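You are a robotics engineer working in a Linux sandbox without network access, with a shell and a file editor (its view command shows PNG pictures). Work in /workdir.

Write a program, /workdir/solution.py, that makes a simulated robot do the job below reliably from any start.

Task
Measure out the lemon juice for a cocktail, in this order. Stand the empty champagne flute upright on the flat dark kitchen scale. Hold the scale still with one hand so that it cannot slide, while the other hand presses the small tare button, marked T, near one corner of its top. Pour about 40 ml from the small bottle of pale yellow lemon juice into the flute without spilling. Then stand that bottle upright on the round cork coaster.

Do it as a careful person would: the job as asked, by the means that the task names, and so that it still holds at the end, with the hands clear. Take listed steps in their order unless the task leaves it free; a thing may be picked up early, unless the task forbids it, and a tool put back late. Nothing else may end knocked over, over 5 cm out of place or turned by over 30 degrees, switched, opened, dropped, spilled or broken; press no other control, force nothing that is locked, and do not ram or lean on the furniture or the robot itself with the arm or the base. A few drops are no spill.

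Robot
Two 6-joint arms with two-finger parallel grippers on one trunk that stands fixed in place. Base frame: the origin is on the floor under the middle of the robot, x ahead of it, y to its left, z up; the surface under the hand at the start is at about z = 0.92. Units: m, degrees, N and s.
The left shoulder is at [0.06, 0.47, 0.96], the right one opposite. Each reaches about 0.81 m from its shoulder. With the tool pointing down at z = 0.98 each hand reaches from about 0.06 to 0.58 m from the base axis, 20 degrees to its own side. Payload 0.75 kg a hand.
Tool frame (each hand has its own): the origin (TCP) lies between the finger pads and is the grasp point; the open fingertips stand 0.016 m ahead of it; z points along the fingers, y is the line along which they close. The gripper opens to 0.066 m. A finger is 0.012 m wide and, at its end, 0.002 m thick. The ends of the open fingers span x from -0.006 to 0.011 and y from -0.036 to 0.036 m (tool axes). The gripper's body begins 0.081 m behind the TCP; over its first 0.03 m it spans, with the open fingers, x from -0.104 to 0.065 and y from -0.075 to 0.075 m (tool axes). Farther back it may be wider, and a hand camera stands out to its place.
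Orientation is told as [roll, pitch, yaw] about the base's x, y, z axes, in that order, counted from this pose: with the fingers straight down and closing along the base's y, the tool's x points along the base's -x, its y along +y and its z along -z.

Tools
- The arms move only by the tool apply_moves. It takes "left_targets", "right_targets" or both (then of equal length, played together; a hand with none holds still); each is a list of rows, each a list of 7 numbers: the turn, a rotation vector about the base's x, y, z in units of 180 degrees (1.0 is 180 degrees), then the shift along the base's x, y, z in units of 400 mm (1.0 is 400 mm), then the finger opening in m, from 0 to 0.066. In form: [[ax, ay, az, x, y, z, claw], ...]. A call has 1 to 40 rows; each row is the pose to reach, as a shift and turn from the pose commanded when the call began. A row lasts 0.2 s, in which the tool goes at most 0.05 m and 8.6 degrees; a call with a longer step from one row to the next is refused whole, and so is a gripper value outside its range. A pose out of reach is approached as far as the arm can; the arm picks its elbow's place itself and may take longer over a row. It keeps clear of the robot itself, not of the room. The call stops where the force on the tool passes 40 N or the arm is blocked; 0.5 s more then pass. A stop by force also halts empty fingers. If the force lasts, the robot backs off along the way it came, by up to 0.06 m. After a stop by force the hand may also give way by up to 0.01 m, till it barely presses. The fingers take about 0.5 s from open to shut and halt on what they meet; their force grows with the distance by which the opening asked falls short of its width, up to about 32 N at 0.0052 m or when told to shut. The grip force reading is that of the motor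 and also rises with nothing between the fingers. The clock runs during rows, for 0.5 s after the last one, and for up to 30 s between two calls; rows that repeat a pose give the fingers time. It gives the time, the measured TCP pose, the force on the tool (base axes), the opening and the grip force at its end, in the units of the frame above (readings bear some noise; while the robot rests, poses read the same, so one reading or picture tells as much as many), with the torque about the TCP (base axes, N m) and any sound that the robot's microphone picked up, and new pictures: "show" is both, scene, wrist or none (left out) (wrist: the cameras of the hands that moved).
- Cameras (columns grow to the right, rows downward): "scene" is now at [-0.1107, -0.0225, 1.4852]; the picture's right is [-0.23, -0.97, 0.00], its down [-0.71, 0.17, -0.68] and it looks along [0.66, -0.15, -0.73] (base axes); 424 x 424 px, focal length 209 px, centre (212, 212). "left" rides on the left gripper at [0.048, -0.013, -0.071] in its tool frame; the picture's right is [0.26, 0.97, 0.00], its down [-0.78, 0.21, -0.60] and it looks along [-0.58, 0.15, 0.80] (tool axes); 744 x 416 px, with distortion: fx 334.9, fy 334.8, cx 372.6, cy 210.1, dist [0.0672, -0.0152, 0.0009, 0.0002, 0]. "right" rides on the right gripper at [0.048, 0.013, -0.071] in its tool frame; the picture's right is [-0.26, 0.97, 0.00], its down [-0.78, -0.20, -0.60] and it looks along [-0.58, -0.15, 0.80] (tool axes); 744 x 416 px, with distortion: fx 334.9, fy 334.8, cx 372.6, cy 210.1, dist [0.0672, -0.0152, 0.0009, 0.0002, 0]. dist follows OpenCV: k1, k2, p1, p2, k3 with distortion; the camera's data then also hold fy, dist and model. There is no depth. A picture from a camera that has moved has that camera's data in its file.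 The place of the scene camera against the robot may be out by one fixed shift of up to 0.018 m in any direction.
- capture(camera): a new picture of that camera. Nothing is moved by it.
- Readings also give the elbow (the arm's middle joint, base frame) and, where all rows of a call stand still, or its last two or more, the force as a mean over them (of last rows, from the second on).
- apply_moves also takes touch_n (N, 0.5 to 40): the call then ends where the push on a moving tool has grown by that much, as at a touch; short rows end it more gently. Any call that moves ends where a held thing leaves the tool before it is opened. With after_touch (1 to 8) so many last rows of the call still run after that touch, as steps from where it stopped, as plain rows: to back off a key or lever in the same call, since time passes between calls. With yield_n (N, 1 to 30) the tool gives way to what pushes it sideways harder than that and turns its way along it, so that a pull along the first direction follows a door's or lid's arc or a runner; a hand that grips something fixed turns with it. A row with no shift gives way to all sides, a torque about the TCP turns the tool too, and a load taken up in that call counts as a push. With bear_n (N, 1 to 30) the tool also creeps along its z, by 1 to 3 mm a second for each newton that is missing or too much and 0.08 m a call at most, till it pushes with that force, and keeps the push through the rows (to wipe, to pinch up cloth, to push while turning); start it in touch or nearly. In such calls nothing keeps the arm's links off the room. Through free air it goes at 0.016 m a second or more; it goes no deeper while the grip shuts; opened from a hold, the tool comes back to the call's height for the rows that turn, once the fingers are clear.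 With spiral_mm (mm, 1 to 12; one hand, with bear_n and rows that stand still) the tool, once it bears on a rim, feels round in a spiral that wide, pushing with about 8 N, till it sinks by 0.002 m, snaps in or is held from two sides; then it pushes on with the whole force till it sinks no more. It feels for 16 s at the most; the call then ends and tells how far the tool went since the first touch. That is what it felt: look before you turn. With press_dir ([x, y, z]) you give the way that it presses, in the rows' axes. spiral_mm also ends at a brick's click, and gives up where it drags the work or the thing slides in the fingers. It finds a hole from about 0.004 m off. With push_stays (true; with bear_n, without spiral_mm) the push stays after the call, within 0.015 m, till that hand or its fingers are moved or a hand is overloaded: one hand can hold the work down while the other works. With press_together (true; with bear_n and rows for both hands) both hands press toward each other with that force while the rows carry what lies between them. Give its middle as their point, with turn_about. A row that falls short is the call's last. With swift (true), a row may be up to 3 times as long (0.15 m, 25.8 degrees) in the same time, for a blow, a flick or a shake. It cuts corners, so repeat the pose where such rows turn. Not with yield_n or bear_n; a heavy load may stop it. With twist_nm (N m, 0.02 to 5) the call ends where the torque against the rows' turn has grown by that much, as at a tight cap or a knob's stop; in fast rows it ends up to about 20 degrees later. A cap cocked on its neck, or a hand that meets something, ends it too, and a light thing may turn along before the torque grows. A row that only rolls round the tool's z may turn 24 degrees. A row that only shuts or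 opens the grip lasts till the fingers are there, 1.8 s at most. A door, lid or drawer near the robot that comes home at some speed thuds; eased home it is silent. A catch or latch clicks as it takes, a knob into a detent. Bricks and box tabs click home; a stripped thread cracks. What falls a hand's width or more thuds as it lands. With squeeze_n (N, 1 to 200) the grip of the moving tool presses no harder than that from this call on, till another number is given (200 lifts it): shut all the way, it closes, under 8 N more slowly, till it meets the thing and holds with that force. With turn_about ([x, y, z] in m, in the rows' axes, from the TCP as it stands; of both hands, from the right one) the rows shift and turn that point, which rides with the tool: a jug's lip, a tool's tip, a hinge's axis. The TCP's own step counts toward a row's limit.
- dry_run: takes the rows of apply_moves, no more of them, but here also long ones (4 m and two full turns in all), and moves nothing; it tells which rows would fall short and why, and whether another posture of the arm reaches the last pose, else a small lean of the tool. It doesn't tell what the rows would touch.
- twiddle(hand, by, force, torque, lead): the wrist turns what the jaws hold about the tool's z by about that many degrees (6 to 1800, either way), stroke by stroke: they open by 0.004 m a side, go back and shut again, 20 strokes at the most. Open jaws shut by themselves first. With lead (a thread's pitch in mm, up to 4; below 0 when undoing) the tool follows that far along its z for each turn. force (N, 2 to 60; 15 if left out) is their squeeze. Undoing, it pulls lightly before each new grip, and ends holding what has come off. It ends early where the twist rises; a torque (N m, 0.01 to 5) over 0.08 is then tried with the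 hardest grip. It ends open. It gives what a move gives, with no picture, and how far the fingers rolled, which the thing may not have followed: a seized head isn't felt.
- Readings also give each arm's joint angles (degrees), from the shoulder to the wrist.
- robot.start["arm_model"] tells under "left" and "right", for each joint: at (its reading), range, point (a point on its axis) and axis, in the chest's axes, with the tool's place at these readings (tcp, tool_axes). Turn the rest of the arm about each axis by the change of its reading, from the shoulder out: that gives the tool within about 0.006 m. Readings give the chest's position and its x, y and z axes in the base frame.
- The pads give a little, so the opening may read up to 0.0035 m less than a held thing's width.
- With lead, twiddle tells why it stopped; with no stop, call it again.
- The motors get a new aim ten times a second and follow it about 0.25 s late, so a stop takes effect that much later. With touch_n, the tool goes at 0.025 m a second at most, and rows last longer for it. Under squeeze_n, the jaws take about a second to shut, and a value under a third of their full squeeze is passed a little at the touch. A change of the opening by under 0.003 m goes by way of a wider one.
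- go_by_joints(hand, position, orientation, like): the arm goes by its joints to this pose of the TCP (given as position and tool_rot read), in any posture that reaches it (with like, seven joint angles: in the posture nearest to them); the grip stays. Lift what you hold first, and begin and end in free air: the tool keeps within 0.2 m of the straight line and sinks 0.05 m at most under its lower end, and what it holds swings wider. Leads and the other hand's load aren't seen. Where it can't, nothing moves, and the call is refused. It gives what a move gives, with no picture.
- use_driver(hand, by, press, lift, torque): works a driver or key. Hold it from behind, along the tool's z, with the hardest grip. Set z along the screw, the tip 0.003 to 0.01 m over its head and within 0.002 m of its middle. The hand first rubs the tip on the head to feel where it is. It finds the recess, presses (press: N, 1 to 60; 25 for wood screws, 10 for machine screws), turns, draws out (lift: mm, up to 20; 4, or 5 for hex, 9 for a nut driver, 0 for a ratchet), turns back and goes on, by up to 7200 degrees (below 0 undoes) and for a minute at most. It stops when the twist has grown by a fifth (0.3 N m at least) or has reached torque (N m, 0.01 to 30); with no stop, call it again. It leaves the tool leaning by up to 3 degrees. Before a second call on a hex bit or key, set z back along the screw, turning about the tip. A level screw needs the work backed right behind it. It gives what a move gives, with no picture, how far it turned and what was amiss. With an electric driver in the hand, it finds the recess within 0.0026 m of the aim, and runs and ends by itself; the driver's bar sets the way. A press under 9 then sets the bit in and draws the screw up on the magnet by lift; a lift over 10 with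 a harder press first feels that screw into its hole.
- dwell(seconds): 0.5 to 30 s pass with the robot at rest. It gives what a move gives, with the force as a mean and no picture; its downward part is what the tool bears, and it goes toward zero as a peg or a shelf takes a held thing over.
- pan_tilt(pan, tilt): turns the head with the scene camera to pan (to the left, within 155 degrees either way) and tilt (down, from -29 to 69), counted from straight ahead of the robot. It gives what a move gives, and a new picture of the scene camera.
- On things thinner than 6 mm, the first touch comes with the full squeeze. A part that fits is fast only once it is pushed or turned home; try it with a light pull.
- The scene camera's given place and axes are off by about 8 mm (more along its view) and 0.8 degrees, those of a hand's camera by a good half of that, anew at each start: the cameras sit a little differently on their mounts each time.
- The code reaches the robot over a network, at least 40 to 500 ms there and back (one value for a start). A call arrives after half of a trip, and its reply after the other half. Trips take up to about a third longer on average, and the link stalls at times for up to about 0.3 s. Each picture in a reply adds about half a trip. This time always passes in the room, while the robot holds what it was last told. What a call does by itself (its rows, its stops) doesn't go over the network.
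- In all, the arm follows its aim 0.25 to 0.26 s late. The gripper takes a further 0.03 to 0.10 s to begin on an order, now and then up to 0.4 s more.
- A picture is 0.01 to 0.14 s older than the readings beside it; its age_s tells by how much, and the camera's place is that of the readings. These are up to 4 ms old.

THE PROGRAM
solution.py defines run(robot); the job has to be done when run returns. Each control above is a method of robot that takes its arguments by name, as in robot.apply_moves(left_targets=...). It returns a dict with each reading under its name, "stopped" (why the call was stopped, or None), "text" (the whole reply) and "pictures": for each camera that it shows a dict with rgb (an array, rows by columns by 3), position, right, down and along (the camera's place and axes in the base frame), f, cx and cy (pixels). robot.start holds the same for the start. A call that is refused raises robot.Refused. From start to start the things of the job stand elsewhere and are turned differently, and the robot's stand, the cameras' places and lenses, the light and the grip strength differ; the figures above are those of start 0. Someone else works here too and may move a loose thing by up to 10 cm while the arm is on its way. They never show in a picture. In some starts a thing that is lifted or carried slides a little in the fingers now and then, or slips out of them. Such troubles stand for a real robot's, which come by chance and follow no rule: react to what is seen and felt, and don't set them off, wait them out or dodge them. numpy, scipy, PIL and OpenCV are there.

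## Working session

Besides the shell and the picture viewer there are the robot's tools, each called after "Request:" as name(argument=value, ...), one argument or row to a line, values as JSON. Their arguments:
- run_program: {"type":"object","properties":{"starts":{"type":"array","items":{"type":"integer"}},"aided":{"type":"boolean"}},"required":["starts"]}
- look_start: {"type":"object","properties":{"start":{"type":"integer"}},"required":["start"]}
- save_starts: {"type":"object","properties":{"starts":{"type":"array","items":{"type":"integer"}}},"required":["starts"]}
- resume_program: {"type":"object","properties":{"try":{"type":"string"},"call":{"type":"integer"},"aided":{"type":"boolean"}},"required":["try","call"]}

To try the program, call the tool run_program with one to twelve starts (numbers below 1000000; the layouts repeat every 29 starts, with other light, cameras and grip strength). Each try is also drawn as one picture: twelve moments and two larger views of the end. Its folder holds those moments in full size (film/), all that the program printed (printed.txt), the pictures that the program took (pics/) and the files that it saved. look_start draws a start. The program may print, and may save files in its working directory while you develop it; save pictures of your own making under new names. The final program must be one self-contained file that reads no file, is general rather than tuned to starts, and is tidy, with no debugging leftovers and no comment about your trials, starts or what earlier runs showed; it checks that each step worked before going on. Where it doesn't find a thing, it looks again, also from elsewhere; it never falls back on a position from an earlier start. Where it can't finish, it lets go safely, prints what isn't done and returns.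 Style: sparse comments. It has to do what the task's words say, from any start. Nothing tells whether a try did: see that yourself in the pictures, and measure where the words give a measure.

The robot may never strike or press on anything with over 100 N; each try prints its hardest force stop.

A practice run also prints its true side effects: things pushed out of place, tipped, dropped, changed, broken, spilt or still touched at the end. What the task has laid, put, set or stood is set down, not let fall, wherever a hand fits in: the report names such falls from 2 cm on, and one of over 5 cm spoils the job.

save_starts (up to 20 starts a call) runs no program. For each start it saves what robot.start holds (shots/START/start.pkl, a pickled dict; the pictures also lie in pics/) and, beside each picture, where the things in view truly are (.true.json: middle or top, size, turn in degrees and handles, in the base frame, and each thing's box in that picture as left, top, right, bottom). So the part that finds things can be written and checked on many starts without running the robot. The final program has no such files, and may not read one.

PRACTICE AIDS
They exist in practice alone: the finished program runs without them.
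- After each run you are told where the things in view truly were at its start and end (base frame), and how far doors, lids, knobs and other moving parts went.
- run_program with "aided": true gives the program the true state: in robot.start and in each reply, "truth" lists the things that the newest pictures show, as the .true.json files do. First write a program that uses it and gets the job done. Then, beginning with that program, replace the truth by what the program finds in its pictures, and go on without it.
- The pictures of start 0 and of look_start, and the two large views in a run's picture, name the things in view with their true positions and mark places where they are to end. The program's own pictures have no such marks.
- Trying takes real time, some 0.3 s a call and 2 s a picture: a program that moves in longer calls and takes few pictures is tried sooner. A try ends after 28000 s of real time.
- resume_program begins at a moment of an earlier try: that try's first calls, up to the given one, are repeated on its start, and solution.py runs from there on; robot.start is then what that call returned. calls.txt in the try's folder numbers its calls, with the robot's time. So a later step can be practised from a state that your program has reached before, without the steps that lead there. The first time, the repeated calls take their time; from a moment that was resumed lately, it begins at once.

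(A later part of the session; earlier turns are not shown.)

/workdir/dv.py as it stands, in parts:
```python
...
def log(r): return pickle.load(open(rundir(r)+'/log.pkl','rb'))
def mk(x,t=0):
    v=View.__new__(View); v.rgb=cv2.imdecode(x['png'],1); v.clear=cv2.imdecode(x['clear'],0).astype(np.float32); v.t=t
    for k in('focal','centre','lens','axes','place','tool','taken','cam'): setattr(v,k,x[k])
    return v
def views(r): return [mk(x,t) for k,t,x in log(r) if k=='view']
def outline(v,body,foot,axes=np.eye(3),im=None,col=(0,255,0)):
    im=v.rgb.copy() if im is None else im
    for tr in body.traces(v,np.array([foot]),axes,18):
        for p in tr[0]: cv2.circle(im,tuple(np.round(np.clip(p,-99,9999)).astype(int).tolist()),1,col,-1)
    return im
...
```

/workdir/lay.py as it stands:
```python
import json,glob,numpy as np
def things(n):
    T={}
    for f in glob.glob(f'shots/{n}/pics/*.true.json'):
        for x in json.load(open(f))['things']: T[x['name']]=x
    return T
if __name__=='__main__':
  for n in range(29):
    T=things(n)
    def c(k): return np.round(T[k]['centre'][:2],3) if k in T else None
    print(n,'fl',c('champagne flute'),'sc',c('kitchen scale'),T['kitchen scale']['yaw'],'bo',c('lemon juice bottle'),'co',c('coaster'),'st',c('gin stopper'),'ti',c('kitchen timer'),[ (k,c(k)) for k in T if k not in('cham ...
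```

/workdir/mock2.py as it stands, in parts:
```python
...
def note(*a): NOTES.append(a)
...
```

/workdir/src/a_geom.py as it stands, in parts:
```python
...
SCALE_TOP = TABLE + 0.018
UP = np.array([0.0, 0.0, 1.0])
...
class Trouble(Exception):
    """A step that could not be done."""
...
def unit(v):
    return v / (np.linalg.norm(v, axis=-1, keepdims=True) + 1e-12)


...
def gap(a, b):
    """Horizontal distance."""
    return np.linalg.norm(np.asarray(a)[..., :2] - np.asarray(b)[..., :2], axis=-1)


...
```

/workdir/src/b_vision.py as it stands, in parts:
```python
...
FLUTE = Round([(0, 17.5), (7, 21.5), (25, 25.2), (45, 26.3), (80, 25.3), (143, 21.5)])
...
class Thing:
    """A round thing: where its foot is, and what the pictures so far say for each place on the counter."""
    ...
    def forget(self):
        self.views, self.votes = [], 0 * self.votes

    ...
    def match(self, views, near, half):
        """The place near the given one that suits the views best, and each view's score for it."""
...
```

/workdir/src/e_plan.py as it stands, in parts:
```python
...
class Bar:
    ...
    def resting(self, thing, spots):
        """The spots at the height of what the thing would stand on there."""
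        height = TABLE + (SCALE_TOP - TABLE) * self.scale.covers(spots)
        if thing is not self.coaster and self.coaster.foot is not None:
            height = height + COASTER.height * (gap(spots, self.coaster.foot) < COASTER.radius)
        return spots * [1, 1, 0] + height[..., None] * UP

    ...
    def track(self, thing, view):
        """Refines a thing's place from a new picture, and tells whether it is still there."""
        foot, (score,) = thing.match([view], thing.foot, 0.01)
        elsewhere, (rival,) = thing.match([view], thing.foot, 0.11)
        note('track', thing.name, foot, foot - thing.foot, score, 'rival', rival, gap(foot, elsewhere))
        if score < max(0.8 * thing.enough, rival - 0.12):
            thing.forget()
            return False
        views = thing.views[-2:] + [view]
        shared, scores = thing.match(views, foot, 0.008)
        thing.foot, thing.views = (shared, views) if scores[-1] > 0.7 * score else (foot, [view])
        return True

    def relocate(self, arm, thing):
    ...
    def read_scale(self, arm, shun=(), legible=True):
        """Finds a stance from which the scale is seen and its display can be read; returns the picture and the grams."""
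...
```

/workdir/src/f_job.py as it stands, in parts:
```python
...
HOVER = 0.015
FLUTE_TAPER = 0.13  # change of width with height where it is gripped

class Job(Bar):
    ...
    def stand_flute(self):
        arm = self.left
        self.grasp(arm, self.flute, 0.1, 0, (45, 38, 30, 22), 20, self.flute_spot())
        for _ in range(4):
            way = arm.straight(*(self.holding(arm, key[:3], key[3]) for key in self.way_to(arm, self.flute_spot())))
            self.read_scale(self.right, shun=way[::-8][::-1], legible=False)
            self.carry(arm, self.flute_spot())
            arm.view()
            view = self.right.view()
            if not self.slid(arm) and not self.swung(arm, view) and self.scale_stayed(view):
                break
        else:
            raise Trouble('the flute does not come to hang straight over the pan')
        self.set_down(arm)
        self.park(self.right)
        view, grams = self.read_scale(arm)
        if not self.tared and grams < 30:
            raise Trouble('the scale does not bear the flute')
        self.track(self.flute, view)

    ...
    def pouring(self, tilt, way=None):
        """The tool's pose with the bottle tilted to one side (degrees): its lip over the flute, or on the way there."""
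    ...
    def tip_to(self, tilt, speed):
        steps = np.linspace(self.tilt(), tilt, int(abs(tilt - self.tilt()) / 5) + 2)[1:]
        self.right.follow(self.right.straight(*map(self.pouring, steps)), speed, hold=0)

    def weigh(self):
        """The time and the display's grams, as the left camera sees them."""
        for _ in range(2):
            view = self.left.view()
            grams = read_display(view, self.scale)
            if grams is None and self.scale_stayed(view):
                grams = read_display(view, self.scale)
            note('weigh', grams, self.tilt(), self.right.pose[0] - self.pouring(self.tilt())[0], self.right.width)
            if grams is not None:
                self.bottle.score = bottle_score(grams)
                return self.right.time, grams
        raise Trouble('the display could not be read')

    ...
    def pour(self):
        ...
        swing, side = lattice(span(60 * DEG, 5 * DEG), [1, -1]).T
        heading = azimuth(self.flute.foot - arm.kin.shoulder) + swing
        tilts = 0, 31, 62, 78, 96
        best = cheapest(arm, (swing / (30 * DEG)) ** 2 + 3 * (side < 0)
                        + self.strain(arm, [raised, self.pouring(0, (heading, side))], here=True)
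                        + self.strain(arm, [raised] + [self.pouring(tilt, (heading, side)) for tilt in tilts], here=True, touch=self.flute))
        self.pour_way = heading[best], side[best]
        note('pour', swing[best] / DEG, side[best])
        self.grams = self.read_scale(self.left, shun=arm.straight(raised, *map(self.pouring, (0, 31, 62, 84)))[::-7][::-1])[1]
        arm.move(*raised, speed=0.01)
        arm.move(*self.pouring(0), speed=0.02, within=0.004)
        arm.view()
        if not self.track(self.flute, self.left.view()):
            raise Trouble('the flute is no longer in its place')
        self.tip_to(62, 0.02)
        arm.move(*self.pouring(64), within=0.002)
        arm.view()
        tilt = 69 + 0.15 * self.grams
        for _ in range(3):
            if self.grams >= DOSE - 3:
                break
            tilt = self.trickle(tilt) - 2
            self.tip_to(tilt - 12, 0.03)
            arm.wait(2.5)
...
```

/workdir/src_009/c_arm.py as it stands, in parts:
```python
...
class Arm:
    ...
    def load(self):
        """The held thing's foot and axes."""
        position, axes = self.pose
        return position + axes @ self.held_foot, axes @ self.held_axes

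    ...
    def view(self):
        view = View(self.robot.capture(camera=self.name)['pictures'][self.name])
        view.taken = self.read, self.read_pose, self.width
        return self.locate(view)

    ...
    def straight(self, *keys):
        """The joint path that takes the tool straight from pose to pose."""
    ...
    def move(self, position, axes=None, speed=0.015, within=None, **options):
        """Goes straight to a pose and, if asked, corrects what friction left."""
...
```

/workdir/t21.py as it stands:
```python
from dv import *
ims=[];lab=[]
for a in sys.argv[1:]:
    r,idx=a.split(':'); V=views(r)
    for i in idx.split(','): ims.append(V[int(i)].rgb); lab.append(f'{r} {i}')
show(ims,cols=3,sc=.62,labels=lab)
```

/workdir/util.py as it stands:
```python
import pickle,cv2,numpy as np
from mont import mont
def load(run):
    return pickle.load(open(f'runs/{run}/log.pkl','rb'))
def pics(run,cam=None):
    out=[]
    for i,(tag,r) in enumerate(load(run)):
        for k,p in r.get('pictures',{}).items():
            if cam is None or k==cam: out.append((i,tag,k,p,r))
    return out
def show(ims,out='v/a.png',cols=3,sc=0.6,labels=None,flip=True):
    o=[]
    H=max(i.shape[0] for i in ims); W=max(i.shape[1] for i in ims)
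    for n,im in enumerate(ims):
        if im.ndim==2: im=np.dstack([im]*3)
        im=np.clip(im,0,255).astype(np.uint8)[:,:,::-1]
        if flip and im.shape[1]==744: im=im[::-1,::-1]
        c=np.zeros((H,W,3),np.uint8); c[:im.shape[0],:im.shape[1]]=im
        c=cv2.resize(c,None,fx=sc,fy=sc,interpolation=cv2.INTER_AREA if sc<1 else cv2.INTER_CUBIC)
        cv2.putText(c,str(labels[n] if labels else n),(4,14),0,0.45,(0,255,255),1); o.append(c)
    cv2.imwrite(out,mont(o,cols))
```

Request:
run_program(
  starts=[14,29,31,34,45,47],
)

```text
start 14: the program ran to its end; ended at 363 s after 205 calls; force stops 0; side effects: none; picture: runs/011_start14/film.png
truly, at the start (base frame, m): champagne flute middle [0.659, 0.152, 0.991], turned 178.0 degrees; kitchen scale pan top [0.518, 0.003, 0.938], turned -90.0 degrees; kitchen scale middle [0.5, 0.003, 0.929], turned -90.0 degrees; lemon juice bottle middle [0.45, -0.252, 0.979], turned 179.0 degrees; coaster middle [0.577, -0.207, 0.923], turned -14.0 degrees; gin stopper middle [0.565, 0.495, 0.932], turned -90.0 degrees; bar spoon middle [0.545, -0.61, 0.924], turned -88.0 degrees; dial middle [0.585, 0.65, 0.968], turned to 0.0 degrees (shut 0.0, open 355.0); kitchen timer middle [0.585, 0.65, 0.937], turned -90.0 degrees
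truly, at the end (base frame, m): champagne flute middle [0.517, 0.003, 1.009], turned 167.0 degrees; kitchen scale pan top [0.518, 0.003, 0.938], turned -90.0 degrees; kitchen scale middle [0.5, 0.003, 0.929], turned -90.0 degrees; kitchen scale tare button middle [0.414, -0.052, 0.939], slid to -0.0 (shut 0.0, open 0.002); lemon juice bottle middle [0.578, -0.21, 0.985], turned -172.0 degrees; coaster middle [0.577, -0.207, 0.923], turned -14.0 degrees; gin stopper middle [0.565, 0.495, 0.932], turned -90.0 degrees; bar spoon middle [0.545, -0.61, 0.924], turned -88.0 degrees; dial middle [0.585, 0.65, 0.968], turned to 0.0 degrees (shut 0.0, open 355.0); kitchen timer middle [0.585, 0.65, 0.937], turned -90.0 degrees
truly, parts that move: dial turns from 0 (shut) to 355 (open) degrees: 0 at the start, 0 to 0 on the way, 0 at the end; kitchen scale tare button slides from 0 (shut) to 2 (open) mm: -0 at the start, -0 to 2 on the way, -0 at the end
Done: the scale shows 39 g of juice.
real s 580 robot s 362 views 79 MB 386

start 29: the program ran to its end; ended at 375 s after 196 calls; force stops 0; side effects: none; picture: runs/011_start29/film.png
truly, at the start (base frame, m): champagne flute middle [0.591, 0.04, 0.991], turned -37.0 degrees; kitchen scale pan top [0.413, -0.096, 0.938], turned -91.0 degrees; kitchen scale middle [0.395, -0.096, 0.929], turned -91.0 degrees; lemon juice bottle middle [0.386, -0.273, 0.979], turned -110.0 degrees; coaster middle [0.659, -0.247, 0.923], turned -121.0 degrees; dial middle [0.585, 0.55, 0.968], turned to 0.0 degrees (shut 0.0, open 355.0); gin stopper middle [0.565, 0.395, 0.932], turned -90.0 degrees; kitchen timer middle [0.585, 0.55, 0.937], turned -90.0 degrees; bar spoon middle [0.545, -0.71, 0.924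], turned -88.0 degrees
truly, at the end (base frame, m): champagne flute middle [0.416, -0.099, 1.009], turned -58.0 degrees; kitchen scale pan top [0.413, -0.096, 0.938], turned -91.0 degrees; kitchen scale middle [0.395, -0.096, 0.929], turned -91.0 degrees; kitchen scale tare button middle [0.308, -0.15, 0.939], slid to -0.0 (shut 0.0, open 0.002); lemon juice bottle middle [0.664, -0.245, 0.985], turned -98.0 degrees; coaster middle [0.659, -0.247, 0.923], turned -121.0 degrees; dial middle [0.585, 0.55, 0.968], turned to 0.0 degrees (shut 0.0, open 355.0); gin stopper middle [0.565, 0.395, 0.932], turned -90.0 degrees; kitchen timer middle [0.585, 0.55, 0.937], turned -90.0 degrees; bar spoon middle [0.545, -0.71, 0.924], turned -88.0 degrees
truly, parts that move: dial turns from 0 (shut) to 355 (open) degrees: 0 at the start, 0 to 0 on the way, 0 at the end; kitchen scale tare button slides from 0 (shut) to 2 (open) mm: -0 at the start, -0 to 2 on the way, -0 at the end
Done: the scale shows 42 g of juice.
real s 600 robot s 375 views 77 MB 386

start 31: the program ran to its end; ended at 341 s after 206 calls; force stops 0; side effects: none; picture: runs/011_start31/film.png
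truly, at the start (base frame, m): champagne flute middle [0.636, 0.281, 0.991], turned -35.0 degrees; kitchen scale pan top [0.568, 0.127, 0.938], turned -90.0 degrees; kitchen scale middle [0.55, 0.127, 0.929], turned -90.0 degrees; lemon juice bottle middle [0.505, -0.067, 0.979], turned 40.0 degrees; coaster middle [0.674, -0.047, 0.923], turned -175.0 degrees; bar spoon middle [0.595, -0.56, 0.924], turned -88.0 degrees; gin stopper middle [0.615, 0.545, 0.932], turned -90.0 degrees; dial middle [0.635, 0.7, 0.968], turned to 0.0 degrees (shut 0.0, open 355.0)
truly, at the end (base frame, m): champagne flute middle [0.553, 0.109, 1.009], turned -72.0 degrees; kitchen scale pan top [0.568, 0.127, 0.938], turned -90.0 degrees; kitchen scale middle [0.55, 0.127, 0.929], turned -90.0 degrees; kitchen scale tare button middle [0.464, 0.072, 0.939], slid to -0.0 (shut 0.0, open 0.002); lemon juice bottle middle [0.68, -0.046, 0.985], turned 28.0 degrees; coaster middle [0.674, -0.047, 0.923], turned -175.0 degrees; gin stopper middle [0.615, 0.545, 0.932], turned -90.0 degrees; bar spoon middle [0.595, -0.56, 0.924], turned -88.0 degrees; dial middle [0.635, 0.7, 0.968], turned to 0.0 degrees (shut 0.0, open 355.0)
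truly, parts that move: dial turns from 0 (shut) to 355 (open) degrees: 0 at the start, 0 to 0 on the way, 0 at the end; kitchen scale tare button slides from 0 (shut) to 2 (open) mm: -0 at the start, -0 to 2 on the way, -0 at the end
Done: the scale shows 41 g of juice.
real s 581 robot s 341 views 80 MB 387

start 34: the program ran to its end; ended at 338 s after 210 calls; force stops 0; side effects: none; picture: runs/011_start34/film.png
truly, at the start (base frame, m): champagne flute middle [0.529, 0.224, 0.991], turned -99.0 degrees; kitchen scale pan top [0.446, 0.029, 0.938], turned -44.0 degrees; kitchen scale middle [0.434, 0.016, 0.929], turned -44.0 degrees; lemon juice bottle middle [0.463, -0.187, 0.979], turned -11.0 degrees; coaster middle [0.586, -0.269, 0.923], turned 113.0 degrees; gin stopper middle [0.565, 0.495, 0.932], turned -90.0 degrees; bar spoon middle [0.545, -0.61, 0.924], turned -88.0 degrees; dial middle [0.585, 0.65, 0.968], turned to 0.0 degrees (shut 0.0, open 355.0); kitchen timer middle [0.585, 0.65, 0.937], turned -90.0 degrees
truly, at the end (base frame, m): champagne flute middle [0.446, 0.033, 1.009], turned -123.0 degrees; kitchen scale pan top [0.446, 0.029, 0.938], turned -44.0 degrees; kitchen scale middle [0.434, 0.016, 0.929], turned -44.0 degrees; kitchen scale tare button middle [0.414, -0.084, 0.939], slid to -0.0 (shut 0.0, open 0.002); lemon juice bottle middle [0.586, -0.269, 0.985], turned -44.0 degrees; coaster middle [0.586, -0.269, 0.923], turned 113.0 degrees; gin stopper middle [0.565, 0.495, 0.932], turned -90.0 degrees; bar spoon middle [0.545, -0.61, 0.924], turned -88.0 degrees; dial middle [0.585, 0.65, 0.968], turned to 0.0 degrees (shut 0.0, open 355.0); kitchen timer middle [0.585, 0.65, 0.937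], turned -90.0 degrees
truly, parts that move: dial turns from 0 (shut) to 355 (open) degrees: 0 at the start, 0 to 0 on the way, 0 at the end; kitchen scale tare button slides from 0 (shut) to 2 (open) mm: -0 at the start, -0 to 2 on the way, -0 at the end
Done: the scale shows 42 g of juice.
real s 577 robot s 338 views 81 MB 386

start 45: the program ran to its end; ended at 471 s after 236 calls; force stops 0; side effects: none; picture: runs/011_start45/film.png
truly, at the start (base frame, m): champagne flute middle [0.674, 0.224, 0.991], turned 167.0 degrees; kitchen scale pan top [0.518, 0.008, 0.938], turned -90.0 degrees; kitchen scale middle [0.5, 0.008, 0.929], turned -90.0 degrees; lemon juice bottle middle [0.457, -0.257, 0.979], turned -13.0 degrees; coaster middle [0.64, -0.219, 0.923], turned 90.0 degrees; gin stopper middle [0.565, 0.495, 0.932], turned -90.0 degrees; bar spoon middle [0.545, -0.61, 0.924], turned -88.0 degrees; dial middle [0.585, 0.65, 0.968], turned to 0.0 degrees (shut 0.0, open 355.0); kitchen timer middle [0.585, 0.65, 0.937], turned -90.0 degrees
truly, at the end (base frame, m): champagne flute middle [0.517, 0.011, 1.009], turned 132.0 degrees; kitchen scale pan top [0.518, 0.009, 0.938], turned -90.0 degrees; kitchen scale middle [0.5, 0.009, 0.929], turned -90.0 degrees; kitchen scale tare button middle [0.414, -0.047, 0.939], slid to -0.0 (shut 0.0, open 0.002); lemon juice bottle middle [0.645, -0.216, 0.985], turned -17.0 degrees; coaster middle [0.64, -0.219, 0.923], turned 90.0 degrees; gin stopper middle [0.565, 0.495, 0.932], turned -90.0 degrees; bar spoon middle [0.545, -0.61, 0.924], turned -88.0 degrees; dial middle [0.585, 0.65, 0.968], turned to 0.0 degrees (shut 0.0, open 355.0); kitchen timer middle [0.585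, 0.65, 0.937], turned -90.0 degrees
truly, parts that move: dial turns from 0 (shut) to 355 (open) degrees: 0 at the start, 0 to 0 on the way, 0 at the end; kitchen scale tare button slides from 0 (shut) to 2 (open) mm: -0 at the start, -0 to 2 on the way, -0 at the end
Setback: the flute is no longer in its place.
Done: the scale shows 40 g of juice.
real s 684 robot s 471 views 89 MB 386

start 47: the program ran to its end; ended at 419 s after 198 calls; force stops 0; side effects: none; picture: runs/011_start47/film.png
truly, at the start (base frame, m): champagne flute middle [0.544, 0.279, 0.991], turned 90.0 degrees; kitchen scale pan top [0.421, 0.035, 0.938], turned -103.0 degrees; kitchen scale middle [0.403, 0.039, 0.929], turned -103.0 degrees; lemon juice bottle middle [0.386, -0.286, 0.979], turned -158.0 degrees; coaster middle [0.615, -0.163, 0.923], turned -94.0 degrees; gin stopper middle [0.565, 0.495, 0.932], turned -90.0 degrees; bar spoon middle [0.545, -0.61, 0.924], turned -88.0 degrees; dial middle [0.585, 0.65, 0.968], turned to 0.0 degrees (shut 0.0, open 355.0); kitchen timer middle [0.585, 0.65, 0.937], turned -90.0 degrees
truly, at the end (base frame, m): champagne flute middle [0.419, 0.036, 1.009], turned 66.0 degrees; kitchen scale pan top [0.421, 0.035, 0.938], turned -102.0 degrees; kitchen scale middle [0.403, 0.039, 0.929], turned -102.0 degrees; kitchen scale tare button middle [0.307, 0.004, 0.939], slid to -0.0 (shut 0.0, open 0.002); lemon juice bottle middle [0.616, -0.163, 0.985], turned -137.0 degrees; coaster middle [0.615, -0.163, 0.923], turned -94.0 degrees; gin stopper middle [0.565, 0.495, 0.932], turned -90.0 degrees; dial middle [0.585, 0.65, 0.968], turned to 0.0 degrees (shut 0.0, open 355.0); bar spoon middle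 [0.545, -0.61, 0.924], turned -88.0 degrees; kitchen timer middle [0.585, 0.65, 0.937], turned -90.0 degrees
truly, parts that move: dial turns from 0 (shut) to 355 (open) degrees: 0 at the start, 0 to 0 on the way, 0 at the end; kitchen scale tare button slides from 0 (shut) to 2 (open) mm: -0 at the start, -0 to 2 on the way, -0 at the end
Done: the scale shows 38 g of juice.
real s 643 robot s 419 views 75 MB 387
```

```bash
cd /workdir && cat > sum.sh <<'E'
#!/bin/bash
cd /workdir; grep -E "SLID|swing|TROUBLE|STOPPED|TEXT|OFF|set |grip |moved" runs/$1_start*/notes.txt | sed "s|runs/$1_start||; s|/notes.txt||" | cut -c1-150
for d in runs/$1_start*; do echo -n "${d#*start}: "; grep "weigh" $d/notes.txt | tail -7 | awk '{printf "%s:%s:%s  ", $1,$4,$5}'; echo; done
E
chmod +x sum.sh; ./sum.sh 011; grep -B8 -A14 TROUBLE runs/011_start45/notes.txt | cut -c1-150
```

```text
14: 137.9 v26 grip 0.0485 [-0. 0.0007 0.0991]
14: 160.6 v30 swing 0. 0.002 -0.002 0.2898 0.2898
14: 163.8 v30 set [0.5214 -0. 0.9378] 0.938 0.0485
14: 258.1 v40 grip 0.019 [-0.0035 -0.0005 0.1053]
14: 342.4 v74 set [0.5831 -0.2096 0.9256] 0.926 0.0187
29: 145.2 v26 grip 0.0487 [0.0009 -0.0006 0.0993]
29: 166.8 v30 swing 0. 0. 0.004 0.3313 0.3313
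29: 170.4 v30 set [0.4167 -0.1051 0.9389] 0.938 0.0487
29: 261.9 v40 grip 0.0199 [-0.004 0.0006 0.1036]
29: 352.8 v72 set [0.6602 -0.2523 0.9278] 0.926 0.0197
31: 124.4 v26 grip 0.0492 [0. 0.0013 0.0991]
31: 142.8 v30 swing 0. 0.002 -0.004 0.3469 0.3469
31: 145.2 v30 set [0.5519 0.11 0.937] 0.938 0.0492
31: 232.3 v40 grip 0.0195 [-0.002 -0.0028 0.1043]
31: 296.7 v74 OFF right [54.2 36.1 68.3 128.1 13.8 -130.4] [-0.0271 0.2657 0.3651 3.5 0.3208 -3.5]
31: 320.9 v75 set [0.6747 -0.0432 0.9317] 0.926 0.0195
34: 124.8 v26 grip 0.0492 [0.0002 0.0003 0.0999]
34: 142.1 v28 SLID 0.0054 0.0485
34: 145.6 v32 swing 0. 0.004 -0.002 0.273 0.273
34: 149.2 v32 set [0.4466 0.0329 0.9354] 0.938 0.0485
34: 237.1 v42 grip 0.0198 [-0.003 -0.0027 0.1057]
34: 319.2 v76 set [0.5858 -0.2647 0.9305] 0.926 0.0193
45: 144.2 v26 grip 0.048 [0.0004 -0.001 0.1004]
45: 168.0 v30 swing 0. 0.004 -0.004 0.3609 0.3609
45: 172.2 v30 set [0.5156 0.008 0.9362] 0.938 0.048
45: 268.7 v40 grip 0.0189 [-0.0022 -0.0035 0.1054]
45: 282.5 v44 TROUBLE the flute is no longer in its place
45: 308.8 v47 set [0.4539 -0.2538 0.9193] 0.92 0.0189
45: 361.5 v54 grip 0.02 [-0.0027 -0.0009 0.1037]
45: 448.7 v84 set [0.6387 -0.2167 0.9269] 0.926 0.0194
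47: 157.3 v26 grip 0.0496 [-0. -0.0005 0.1003]
47: 175.7 v28 SLID 0.0092 0.0484
47: 185.9 v32 swing 0. 0.006 -0.002 0.2651 0.2651
47: 190.0 v32 set [0.4206 0.0352 0.9354] 0.938 0.0484
47: 293.5 v42 grip 0.0198 [-0.004 0.0011 0.1042]
47: 395.1 v70 set [0.6204 -0.161 0.9272] 0.926 0.02
14: 303.9:28:84.3  305.2:30:85.1  306.7:34:85.1  308.3:35:85.2  310.0:37:85.8  311.5:38:85.8  316.8:39:71.8  
29: 306.9:34:83.5  309.1:36:83.4  310.9:36:83.4  312.4:37:83.6  313.8:37:84.6  315.5:39:85.3  321.1:42:71.5  
31: 273.1:30:84.9  274.1:33:85.4  275.3:36:85.4  276.8:38:85.4  278.0:39:85.3  279.3:40:85.3  283.9:41:71.3  
34: 275.8:31:82.8  277.0:33:82.8  278.2:34:82.8  279.6:35:83.8  280.6:37:84.7  281.9:40:84.7  286.5:42:70.5  
45: 406.2:28:83.3  407.7:31:84.0  410.0:35:83.9  411.8:36:83.9  413.7:37:84.2  415.2:38:84.9  421.0:40:71.2  
47: 346.8:21:83.0  349.1:27:84.2  351.2:32:84.5  353.4:35:84.4  356.3:37:84.4  358.6:38:84.8  364.6:38:71.6  
 247.1 v38 grasp bottle 24.0 6.0
 251.1 v39 track bottle [0.454 -0.256 0.92] [0.0015 -0.0005 0.] 0.4581 rival 0.4581 0.
 254.9 v40 track bottle [0.4515 -0.259 0.92] [-0.001 -0.0035 0.] 0.4462 rival 0.4462 0.
 268.7 v40 grip 0.0189 [-0.0022 -0.0035 0.1054]
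 268.7 v41 pour 20.0 -1.
 275.4 v42 scale [0.4934 0.0115 0.9392] [-0.0022 0.0028 0.0012] -89.9 0.684
 275.4 v42 grams 0
 282.5 v44 track flute [0.5056 0.0155 0.938] [-0.0065 0.004 0.] 0.291 rival 0.4406 0.1177
 282.5 v44 TROUBLE the flute is no longer in its place
 290.1 v47 carry 10.0 0.03 0.
 308.8 v47 set [0.4539 -0.2538 0.9193] 0.92 0.0189
 322.6 v48 STEP find the flute, the bottle and the coaster
 325.4 v49 track bottle [0.4509 -0.2538 0.92] [-0.003 0. 0.] 0.5544 rival 0.5544 0.
 333.5 v50 track flute [0.5181 0.008 0.938] [0.006 -0.0035 0.] 0.4191 rival 0.4191 0.
 339.7 v51 head [0. -0.0025 0.] 0.8406
 339.7 v51 STEP pour 40 ml of juice
 342.9 v52 track bottle [0.4514 -0.2533 0.92] [0.0005 0.0005 0.] 0.5476 rival 0.5476 0.
 342.9 v52 grasp bottle -24.0 6.0
 347.0 v53 track bottle [0.4544 -0.2538 0.92] [0.003 -0.0005 0.] 0.4955 rival 0.4955 0.
 350.6 v54 track bottle [0.4484 -0.2543 0.92] [-0.003 -0.0005 0.] 0.4777 rival 0.4777 0.
 361.5 v54 grip 0.02 [-0.0027 -0.0009 0.1037]
 361.5 v55 pour -20.0 1.
 367.6 v56 scale [0.4937 0.0106 0.9387] [0.0003 -0.0009 0.0007] -89.9 0.8179
```

```bash
cd /workdir && cat > t34.py <<'E'
from dv import *
V=views('011_start45'); ims=[]
for i in(42,44):
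    v=V[i]; th=Thing('f',FLUTE,FLUTE.line_score,.28); foot=np.array([.512,.0115,.938])
    a,s=th.match([v],foot,.01); b,q=th.match([v],foot,.11); print(a,s,b,q)
    ims+=[v.rgb,outline(v,FLUTE,b,im=outline(v,FLUTE,a),col=(255,0,0))]
show(ims,cols=2,sc=.9)
E
python3 t34.py
```

```text
[0.509 0.014 0.938] [0.391] [0.509 0.014 0.938] [0.391]
[0.505 0.015 0.938] [0.291] [0.622 0.033 0.938] [0.441]
```

View /workdir/v/a.png

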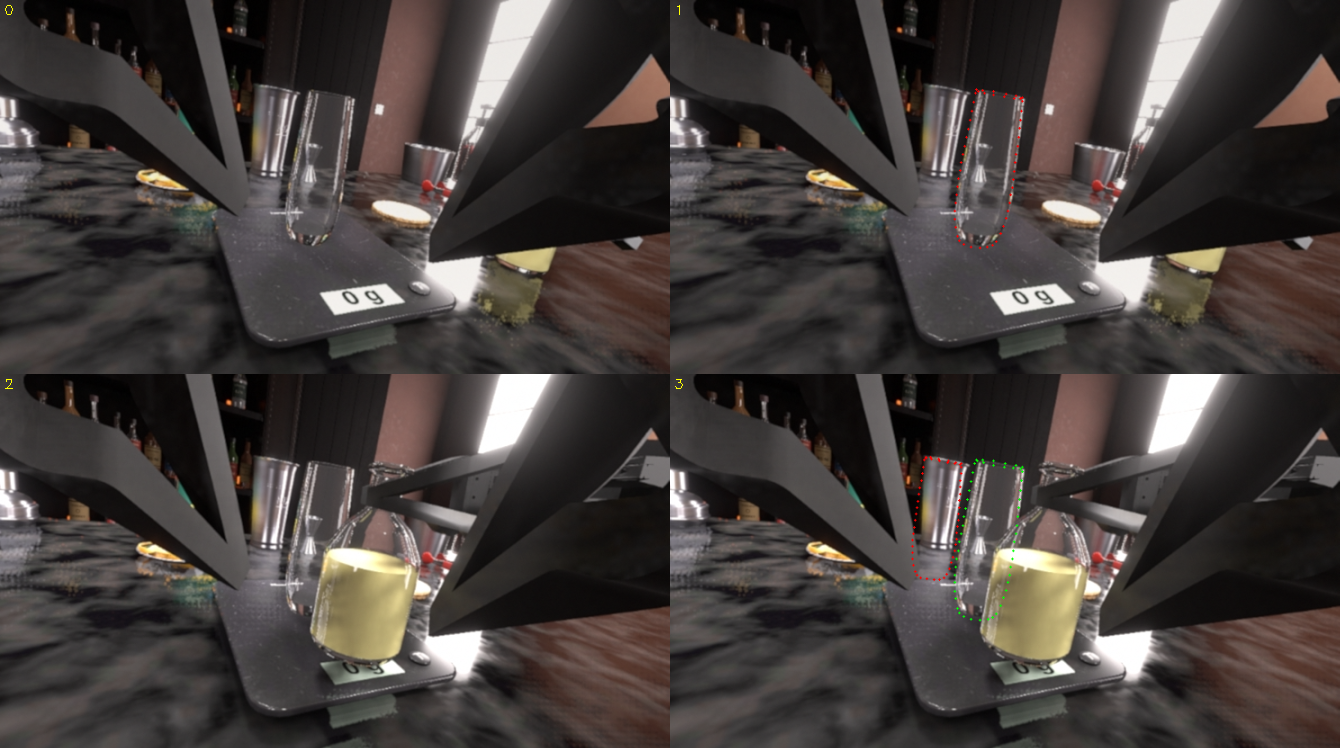

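```bash
cd /workdir && cat > t35.py <<'E'
import glob,re,sys,numpy as np
from lay import things
N=dict(flute='champagne flute',bottle='lemon juice bottle',coaster='coaster',survey='kitchen scale')
for d in sorted(glob.glob(f'runs/{sys.argv[1]}_start*')):
    try: L=open(d+'/notes.txt').read().split('\n')
    except: continue
    T=things(int(d.split('start')[1])%29); out={}
    for l in L:
        m=re.search(r'(?:seek (\w+)|(survey)) \[(\S+) (\S+)',l)
        if 'STEP stand the flute' in l: break
        if m: k=m[1] or m[2]; out[k]=round(1e3*np.hypot(float(m[3])-T[N[k]]['centre'][0],float(m[4])-T[N[k]]['centre'][1]))
    print(d[5:],*out.values(),end=' | ')
print()
E
python3 t35.py '0[01][0189]'; python3 t21.py 010_start19:41,45,76 010_start24:41,45,75 011_start34:43,47,77
```

```text
008_start0 6 7 9 9 | 008_start10 1 2 4 1 | 008_start12 8 7 8 9 | 008_start2 5 7 308 5 | 008_start3 1 3 1 3 | 008_start5 4 5 4 3 | 009_start11 1 1 2 1 | 009_start13 6 8 6 7 | 009_start14 3 4 3 5 | 009_start15 4 5 6 6 | 009_start17 3 3 4 6 | 009_start19 4 6 7 9 | 009_start22 1 2 3 5 | 009_start24 3 4 3 2 | 009_start26 3 8 3 5 | 009_start31 5 6 4 5 | 009_start6 7 10 11 6 | 009_start9 4 5 5 6 | 010_start13 7 9 8 7 | 010_start14 3 4 3 5 | 010_start15 4 5 7 5 | 010_start19 5 7 7 9 | 010_start24 3 5 3 2 | 010_start6 7 10 11 6 | 011_start14 3 4 3 5 | 011_start29 5 7 6 9 | 011_start31 5 5 4 5 | 011_start34 3 4 4 4 | 011_start45 4 3 4 2 | 011_start47 1 3 1 1 | 
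```

View /workdir/v/a.png

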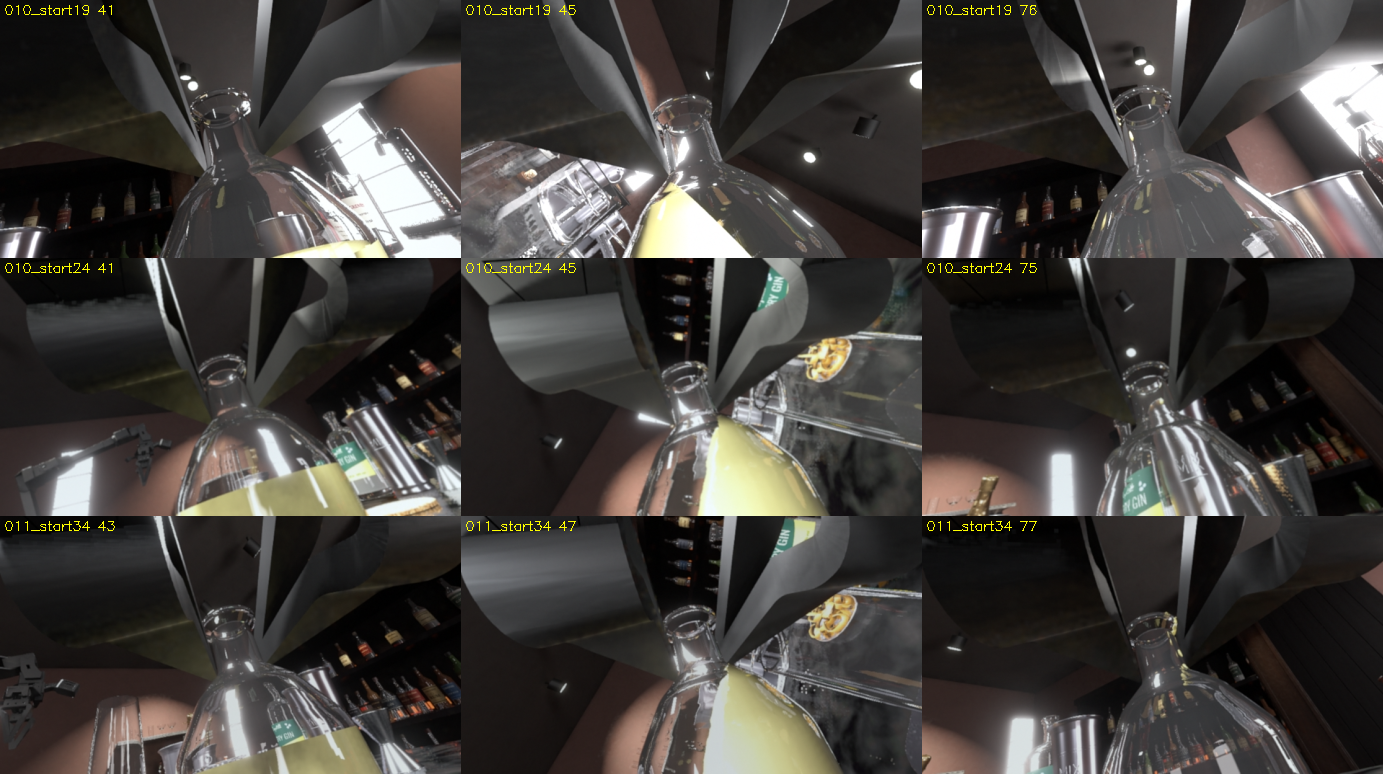

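```bash
cd /workdir && cat > t36.py <<'E'
from dv import *
for r in sorted(glob.glob('runs/009_start*/log.pkl')+glob.glob('runs/01[01]_start*/log.pkl')):
    r=r[:-8]; L=log(r); foot=None; last=None; st=0; out=[]
    for k,t,x in L:
        if k=='view' and x['cam']=='left': last=x
        if k!='note': continue
        if x[0]=='set' and foot is None: foot=x[1].copy(); foot[2]=SCALE_TOP
        if x[0]=='pour' and not out: st=1
        if (st==1 and x[0]=='grams') or (st==2 and x[0]=='weigh'):
            st+=1; v=mk(last); th=Thing('f',FLUTE,FLUTE.line_score,.28); a,(s,)=th.match([v],foot,.01); b,(q,)=th.match([v],foot,.11)
            out.append(f'{np.round((a-foot)*1e3)[:2]} {s:.2f}'+(f' rival {q:.2f}@{gap(a,b):.2f}' if gap(a,b)>.005 else ''))
    if out: print(r[5:],*out,sep=' | ')
E
timeout 550 python3 t36.py
```

```text
009_start11 | [-8.  6.] 0.35 | [-8.  6.] 0.31 rival 0.31@0.09
009_start17 | [-2.  0.] 0.37 | [-1.  2.] 0.29
009_start22 | [-3.  3.] 0.38 | [-3.  3.] 0.37
009_start26 | [13. -8.] 0.37 | [ 14. -10.] 0.35
009_start9 | [-4.  3.] 0.47 | [-1.  2.] 0.44 rival 0.41@0.03
010_start13 | [0. 0.] 0.36 rival 0.34@0.02 | [0. 0.] 0.34
010_start15 | [1. 3.] 0.42 | [-1.  2.] 0.33
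010_start19 | [-3.  0.] 0.38 rival 0.40@0.02 | [-2. -1.] 0.46
010_start24 | [ 6. -4.] 0.47 | [-1.  2.] 0.49
010_start6 | [-2.  3.] 0.40 | [-2.  4.] 0.40 rival 0.40@0.11
011_start14 | [-3.  5.] 0.32 | [1. 3.] 0.29
011_start29 | [-1. -2.] 0.41 | [ 1. -4.] 0.41
011_start31 | [-4.  5.] 0.45 | [-2.  4.] 0.31 rival 0.35@0.11
011_start34 | [ 6. -3.] 0.48 | [ 6. -3.] 0.26
011_start45 | [-6.  7.] 0.39 | [12. -1.] 0.33
011_start47 | [-2. -1.] 0.34 | [-1.  2.] 0.35
```

```bash
cd /workdir && ls runs/011_start45; cat > t37.py <<'E'
from dv import *
from lay import things
END={'010_start13':(.46,-.092,.443,-.092),'010_start6':(.461,.114,.439,.114),'010_start15':(.452,-.052,.435,-.05),'010_start19':(.395,-.05,.38,-.062),'010_start24':(.425,-.049,.406,-.05),
'011_start14':(.517,.003,.5,.003),'011_start29':(.416,-.099,.395,-.096),'011_start31':(.553,.109,.55,.127),'011_start34':(.446,.033,.434,.016),'011_start45':(.517,.011,.5,.009),'011_start47':(.419,.036,.403,.039)}
def fuse(f,P,z,place,h):
    sight=unit(z+h/2*UP-place); al=unit(sight[:2]); N=.0015**2*np.eye(2)+(.0025/max(-sight[2],.2))**2*np.outer(al,al); P=P+.0015**2*np.eye(2); K=P@np.linalg.inv(P+N)
    return f+np.r_[K@(z-f)[:2],0],P-K@P
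for r,e in END.items():
    L=log(r); T=things(int(r.split('start')[1])%29); S={}; old={}; out=[]; n=0
    for k,t,x in L:
        if k=='view': last=x
        if k!='note': continue
        if x[0]=='survey': off=x[1][:2]-T['kitchen scale']['centre'][:2]
        if x[0]=='seek': S[x[1]]=(x[2],.0025**2*np.eye(2)); old.setdefault(x[1],[]).append(mk(last))
        if x[0]=='set' and n==0: n=1; S['flute']=(np.r_[x[1][:2],SCALE_TOP],.004**2*np.eye(2)); th=Thing('f',FLUTE,FLUTE.line_score,.28); th.foot=S['flute'][0]; out.append(f'set {np.round((x[1][:2]-off-e[:2])*1e3)}')
        if x[0]=='track' and x[1] in S:
            S[x[1]]=fuse(*S[x[1]],x[2],last['place'],.13)
            if x[1]=='flute' and n==1:
                v=mk(last); views_=th.views[-2:]+[v]; sh,sc=th.match(views_,x[2],.008); ok=sc[-1]>.7*x[4]; th.foot,th.views=(sh,views_) if ok else (x[2],[v]); nk=S['flute'][0]; fb=ok
        if x[0]=='grip' and n<2 and len(out)<4:
            nm='flute' if x[1]>.035 else 'bottle'; tr=np.array(T[dict(flute='champagne flute',bottle='lemon juice bottle')[nm]]['centre'][:2])
            calls=[y for kk,tt,y in L if kk=='view' and tt>=t][0]; believed=calls['tool'][0]-x[2]
            out.append(f'{nm} old {np.round((believed[:2]-off-tr)*1e3)} new {np.round((S[nm][0][:2]-off-tr)*1e3)}')
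        if x[0]=='weigh' and n==1: n=2; out.append(f'pour old {np.round((th.foot[:2]-off-e[:2])*1e3)}{"" if fb else "!"} new {np.round((nk[:2]-off-e[:2])*1e3)}')
    print(r[4:],*[o.replace('.','').replace('[ ','[').replace('  ',' ') for o in out],sep=' | ')
E
timeout 550 python3 t37.py
```

```text
calls.txt
film
film.png
log.pkl
notes.txt
pics
printed.txt
solution.py
start13 | flute old [-2 1] new [-2 -0] | set [-1 -1] | bottle old [-1 -1] new [-0 -0] | pour old [0 -2] new [0 -2]
start6 | flute old [-2 0] new [1 -0] | set [2 -3] | bottle old [4 0] new [4 -0] | pour old [-0 -0] new [-0 0]
start15 | flute old [4 -2] new [4 -2] | set [0 -3] | bottle old [-2 -0] new [-2 -1] | pour old [1 -0] new [2 -1]
start19 | flute old [-4 2] new [-4 2] | set [1 -4] | bottle old [4 0] new [3 0] | pour old [-1 -2] new [-1 -2]
start24 | flute old [1 -1] new [0 -1] | set [2 -4] | bottle old [-0 -1] new [0 -1] | pour old [-0 -0] new [1 -1]
start14 | flute old [-0 -1] new [1 -1] | set [1 -3] | bottle old [-0 1] new [-1 1] | pour old [-1 0] new [-1 -0]
start29 | flute old [-2 -1] new [-0 -4] | set [0 -1] | bottle old [-4 1] new [-3 0] | pour old [-1 -2] new [-0 -2]
start31 | flute old [-0 1] new [-0 1] | set [2 -3] | bottle old [1 -1] new [1 -1] | pour old [0 1] new [1 2]
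start34 | flute old [0 -0] new [1 -1] | set [3 -3] | bottle old [-1 0] new [-1 -0] | pour old [-1 0] new [-0 -1]
start45 | flute old [3 -1] new [3 -0] | set [3 -4] | bottle old [0 0] new [1 -0] | bottle old [-2 3] new [-1 2] | pour old [-0 0] new [2 -4]
start47 | flute old [-3 1] new [-2 1] | set [0 0] | bottle old [2 -0] new [1 0] | pour old [-1 1] new [-1 -0]
```

```bash
cd /workdir && python3 - <<'E'
def sub(path, old, new):
    s=open(path).read(); assert s.count(old)==1, (path, old, s.count(old)); open(path,'w').write(s.replace(old,new))
F='src/f_job.py'; P='src/e_plan.py'
sub(P,'''        if score < max(0.8 * thing.enough, rival - 0.12):
''','''        if score < 0.8 * thing.enough or (score < rival - 0.12 and self.resting(thing, elsewhere)[2] == foot[2]):
''')
sub(P,'''        thing.foot, thing.views = (shared, views) if scores[-1] > 0.7 * score else (foot, [view])
''','''        thing.foot, thing.views = (shared, views) if scores[-1] > 0.7 * score else (foot, [view])
        note('now', thing.foot, len(thing.views))
''')
sub(F,'self.flute, 0.1, 0,','self.flute, 0.088, 0,')
sub(F,'FLUTE_TAPER = 0.13','FLUTE_TAPER = 0.12')
sub(F,'''        self.grams = self.read_scale(self.left, shun=arm.straight(raised, *map(self.pouring, (0, 31, 62, 84)))[::-7][::-1])[1]
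        arm.move(*raised, speed=0.01)
        arm.move(*self.pouring(0), speed=0.02, within=0.004)
        arm.view()
        if not self.track(self.flute, self.left.view()):
            raise Trouble('the flute is no longer in its place')
        self.tip_to(62, 0.02)
''','''        view, self.grams = self.read_scale(self.left, shun=arm.straight(raised, *map(self.pouring, (0, 31, 62, 84)))[::-7][::-1])
        self.expect_flute(view)
        arm.move(*raised, speed=0.01)
        arm.move(*self.pouring(0), speed=0.02, within=0.004)
        self.tip_to(62, 0.02)
        self.expect_flute(self.left.view())
''')
sub(F,'''    def weigh(self):''','''    def expect_flute(self, view):
        before = self.flute.foot
        if not self.track(self.flute, view) or gap(before, self.flute.foot) > 0.007:
            self.flute.forget()
            raise Trouble('the flute is no longer in its place')

    def weigh(self):''')
E
./build.sh && (timeout 550 python3 mock2.py 0 $(seq 0 14) > m1.txt & timeout 550 python3 mock2.py 0 $(seq 15 28) > m2.txt; wait); cat m1.txt m2.txt | grep -v "^Done" | sed "s/'//g; s/\.0\b//g" | sed -E 's/ t .*jump//; s/\(hover.*//' | cut -c1-100 | paste - -
```

```text
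0 11 [(grasp, 16, 30), (carry, 10, 0.03, 0), (carry, 10, 0.03, 0), 	1 11 [(grasp, 0, 45), (carry, 0, 0.03, 0), (carry, 0, 0.03, 0), 
2 11 [(grasp, 0, 45), (carry, 0, 0.03, 0), (carry, -10, 0.03, 0), 	3 11 [(grasp, -16, 38), (carry, 0, 0.03, 0), (carry, -10, 0.03, 0), 
4 11 [(grasp, -8, 45), (carry, 0, 0.03, 0), (carry, -10, 0.03, 0), 	5 11 [(grasp, 0, 45), (carry, 0, 0.03, 0), (carry, 0, 0.03, 0), 
6 11 [(grasp, 8, 45), (carry, 0, 0.03, 0), (carry, -10, 0.03, 0), 	7 11 [(grasp, -8, 38), (carry, 0, 0.03, 0), (carry, -10, 0.03, 0), 
8 11 [(grasp, 0, 45), (carry, 0, 0.03, 0), (carry, -10, 0.03, 0), 	9 11 [(grasp, 0, 45), (carry, 0, 0.03, 0), (carry, -10, 0.03, 0), 
10 11 [(grasp, 0, 45), (carry, 0, 0.03, 0), (carry, 0, 0.03, 0), 	11 11 [(grasp, -16, 30), (carry, 0, 0.03, 0), (carry, -20, 0.03, 0), 
12 11 [(grasp, 0, 45), (carry, 0, 0.03, 0), (carry, -20, 0.03, 0), 	13 11 [(grasp, -16, 30), (carry, -10, 0.03, 0), (carry, -10, 0.03, 0), 
14 11 [(grasp, 0, 38), (carry, 0, 0.03, 0), (carry, -20, 0.03, 0), 	15 11 [(grasp, 0, 45), (carry, 0, 0.03, 0), (carry, -10, 0.03, 0), 
16 11 [(grasp, -8, 38), (carry, 0, 0.03, 0), (carry, -20, 0.03, 0), 	17 11 [(grasp, 0, 45), (carry, 0, 0.03, 0), (carry, 0, 0.03, 0), 
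18 11 [(grasp, 0, 45), (carry, 0, 0.03, 0), (carry, -10, 0.03, 0), 	19 11 [(grasp, 8, 38), (carry, 0, 0.03, 0), (carry, -10, 0.03, 0), 
20 11 [(grasp, 0, 45), (carry, 0, 0.03, 0), (carry, -10, 0.03, 0), 	21 11 [(grasp, 8, 45), (carry, 0, 0.03, 0), (carry, 0, 0.03, 0), 
22 11 [(grasp, -16, 38), (carry, 0, 0.03, 0), (carry, -10, 0.03, 0), 	23 11 [(grasp, 0, 45), (carry, 0, 0.03, 0), (carry, 0, 0.03, 0), 
24 11 [(grasp, 0, 45), (carry, 0, 0.03, 0), (carry, -20, 0.03, 0), 	25 11 [(grasp, 0, 45), (carry, 0, 0.03, 0), (carry, -10, 0.03, 0), 
26 11 [(grasp, 0, 45), (carry, 0, 0.03, 0), (carry, -10, 0.03, 0), 	27 11 [(grasp, 8, 38), (carry, 0, 0.03, 0), (carry, 0, 0.03, 0), 
28 11 [(grasp, 0, 45), (carry, 0, 0.03, 0), (carry, 0, 0.03, 0), 	
```

```bash
cd /workdir && python3 - <<'E'
import pickle
for n in range(29):
    s=pickle.load(open(f'shots/{n}/start.pkl','rb')); print(n,s['head pan, tilt'],end=' ')
print([k for k in s])
E
python3 - <<'E'
import sys; sys.path.insert(0,'/workdir')
from lay import things
for n in range(29):
    T=things(n); print(n,*[f"{k[0]}({T[v]['centre'][0]:.2f},{T[v]['centre'][1]:.2f})" for k,v in dict(flute='champagne flute',bottle='lemon juice bottle',coaster='coaster',scale='kitchen scale').items()],round(T['kitchen scale']['yaw']),end=' | ' if n%2==0 else '\n')
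E
```

```text
0 [-13.2, 47.2] 1 [-13.4, 45.4] 2 [10.9, 41.4] 3 [-2.9, 48.0] 4 [0.1, 38.0] 5 [-5.8, 35.7] 6 [5.6, 47.8] 7 [-4.2, 35.8] 8 [-7.2, 43.7] 9 [5.5, 37.4] 10 [1.5, 39.8] 11 [-9.8, 47.1] 12 [1.8, 35.5] 13 [-8.6, 35.1] 14 [0.5, 33.0] 15 [-9.3, 45.9] 16 [-0.3, 33.7] 17 [10.6, 35.9] 18 [-0.9, 34.5] 19 [-13.2, 39.3] 20 [9.9, 47.3] 21 [0.9, 39.0] 22 [-7.0, 42.5] 23 [-1.7, 39.8] 24 [-8.1, 44.6] 25 [9.1, 36.8] 26 [-5.4, 36.4] 27 [-4.5, 45.8] 28 [-1.7, 47.0] ['stopped', 'text', 't', 'left_position', 'left_tool_rot', 'left_ft_force', 'left_ft_torque', 'left_width', 'left_finger_force', 'left_joint angles', 'left_elbow', 'right_position', 'right_tool_rot', 'right_ft_force', 'right_ft_torque', 'right_width', 'right_finger_force', 'right_joint angles', 'right_elbow', 'chest position', 'chest axes', 'head pan, tilt', 'pictures', 'arm_model']
0 f(0.59,0.04) b(0.39,-0.27) c(0.66,-0.25) s(0.40,-0.10) -91 | 1 f(0.54,0.16) b(0.39,-0.35) c(0.61,-0.24) s(0.43,-0.04) -65
2 f(0.64,0.28) b(0.51,-0.07) c(0.67,-0.05) s(0.55,0.13) -90 | 3 f(0.58,0.27) b(0.50,-0.32) c(0.67,-0.21) s(0.53,0.01) -105
4 f(0.52,0.32) b(0.41,-0.28) c(0.56,-0.25) s(0.47,0.03) -73 | 5 f(0.53,0.22) b(0.46,-0.19) c(0.59,-0.27) s(0.43,0.02) -44
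6 f(0.49,0.26) b(0.46,-0.23) c(0.63,0.01) s(0.44,0.11) -88 | 7 f(0.66,0.20) b(0.37,-0.23) c(0.57,-0.28) s(0.46,0.07) -57
8 f(0.57,0.25) b(0.35,-0.23) c(0.73,-0.18) s(0.43,0.04) -66 | 9 f(0.59,0.33) b(0.48,-0.15) c(0.65,-0.02) s(0.45,0.11) -88
10 f(0.59,0.26) b(0.48,-0.17) c(0.63,0.04) s(0.39,0.17) -95 | 11 f(0.65,0.14) b(0.47,-0.36) c(0.69,-0.10) s(0.50,-0.05) -104
12 f(0.64,0.27) b(0.44,-0.09) c(0.65,-0.21) s(0.50,0.05) -90 | 13 f(0.53,0.18) b(0.46,-0.36) c(0.65,-0.27) s(0.44,-0.09) -81
14 f(0.66,0.15) b(0.45,-0.25) c(0.58,-0.21) s(0.50,0.00) -90 | 15 f(0.54,0.20) b(0.44,-0.26) c(0.58,-0.23) s(0.43,-0.05) -90
16 f(0.67,0.22) b(0.46,-0.26) c(0.64,-0.22) s(0.50,0.01) -90 | 17 f(0.62,0.39) b(0.45,-0.13) c(0.64,-0.04) s(0.50,0.15) -90
18 f(0.54,0.28) b(0.39,-0.29) c(0.61,-0.16) s(0.40,0.04) -103 | 19 f(0.63,0.14) b(0.51,-0.38) c(0.66,-0.37) s(0.38,-0.06) -49
20 f(0.57,0.22) b(0.32,-0.14) c(0.61,-0.09) s(0.39,0.06) -96 | 21 f(0.54,0.34) b(0.39,-0.27) c(0.53,-0.18) s(0.44,0.07) -92
22 f(0.56,0.15) b(0.41,-0.19) c(0.55,-0.36) s(0.48,-0.03) -97 | 23 f(0.58,0.27) b(0.37,-0.21) c(0.65,-0.12) s(0.44,0.07) -93
24 f(0.54,0.21) b(0.32,-0.35) c(0.61,-0.17) s(0.41,-0.05) -90 | 25 f(0.60,0.37) b(0.39,-0.15) c(0.68,-0.16) s(0.44,0.09) -83
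26 f(0.60,0.24) b(0.35,-0.27) c(0.69,-0.29) s(0.41,0.01) -62 | 27 f(0.66,0.22) b(0.49,-0.25) c(0.74,-0.21) s(0.46,-0.04) -112
28 f(0.58,0.21) b(0.33,-0.24) c(0.64,-0.18) s(0.40,0.07) -81 | 
```

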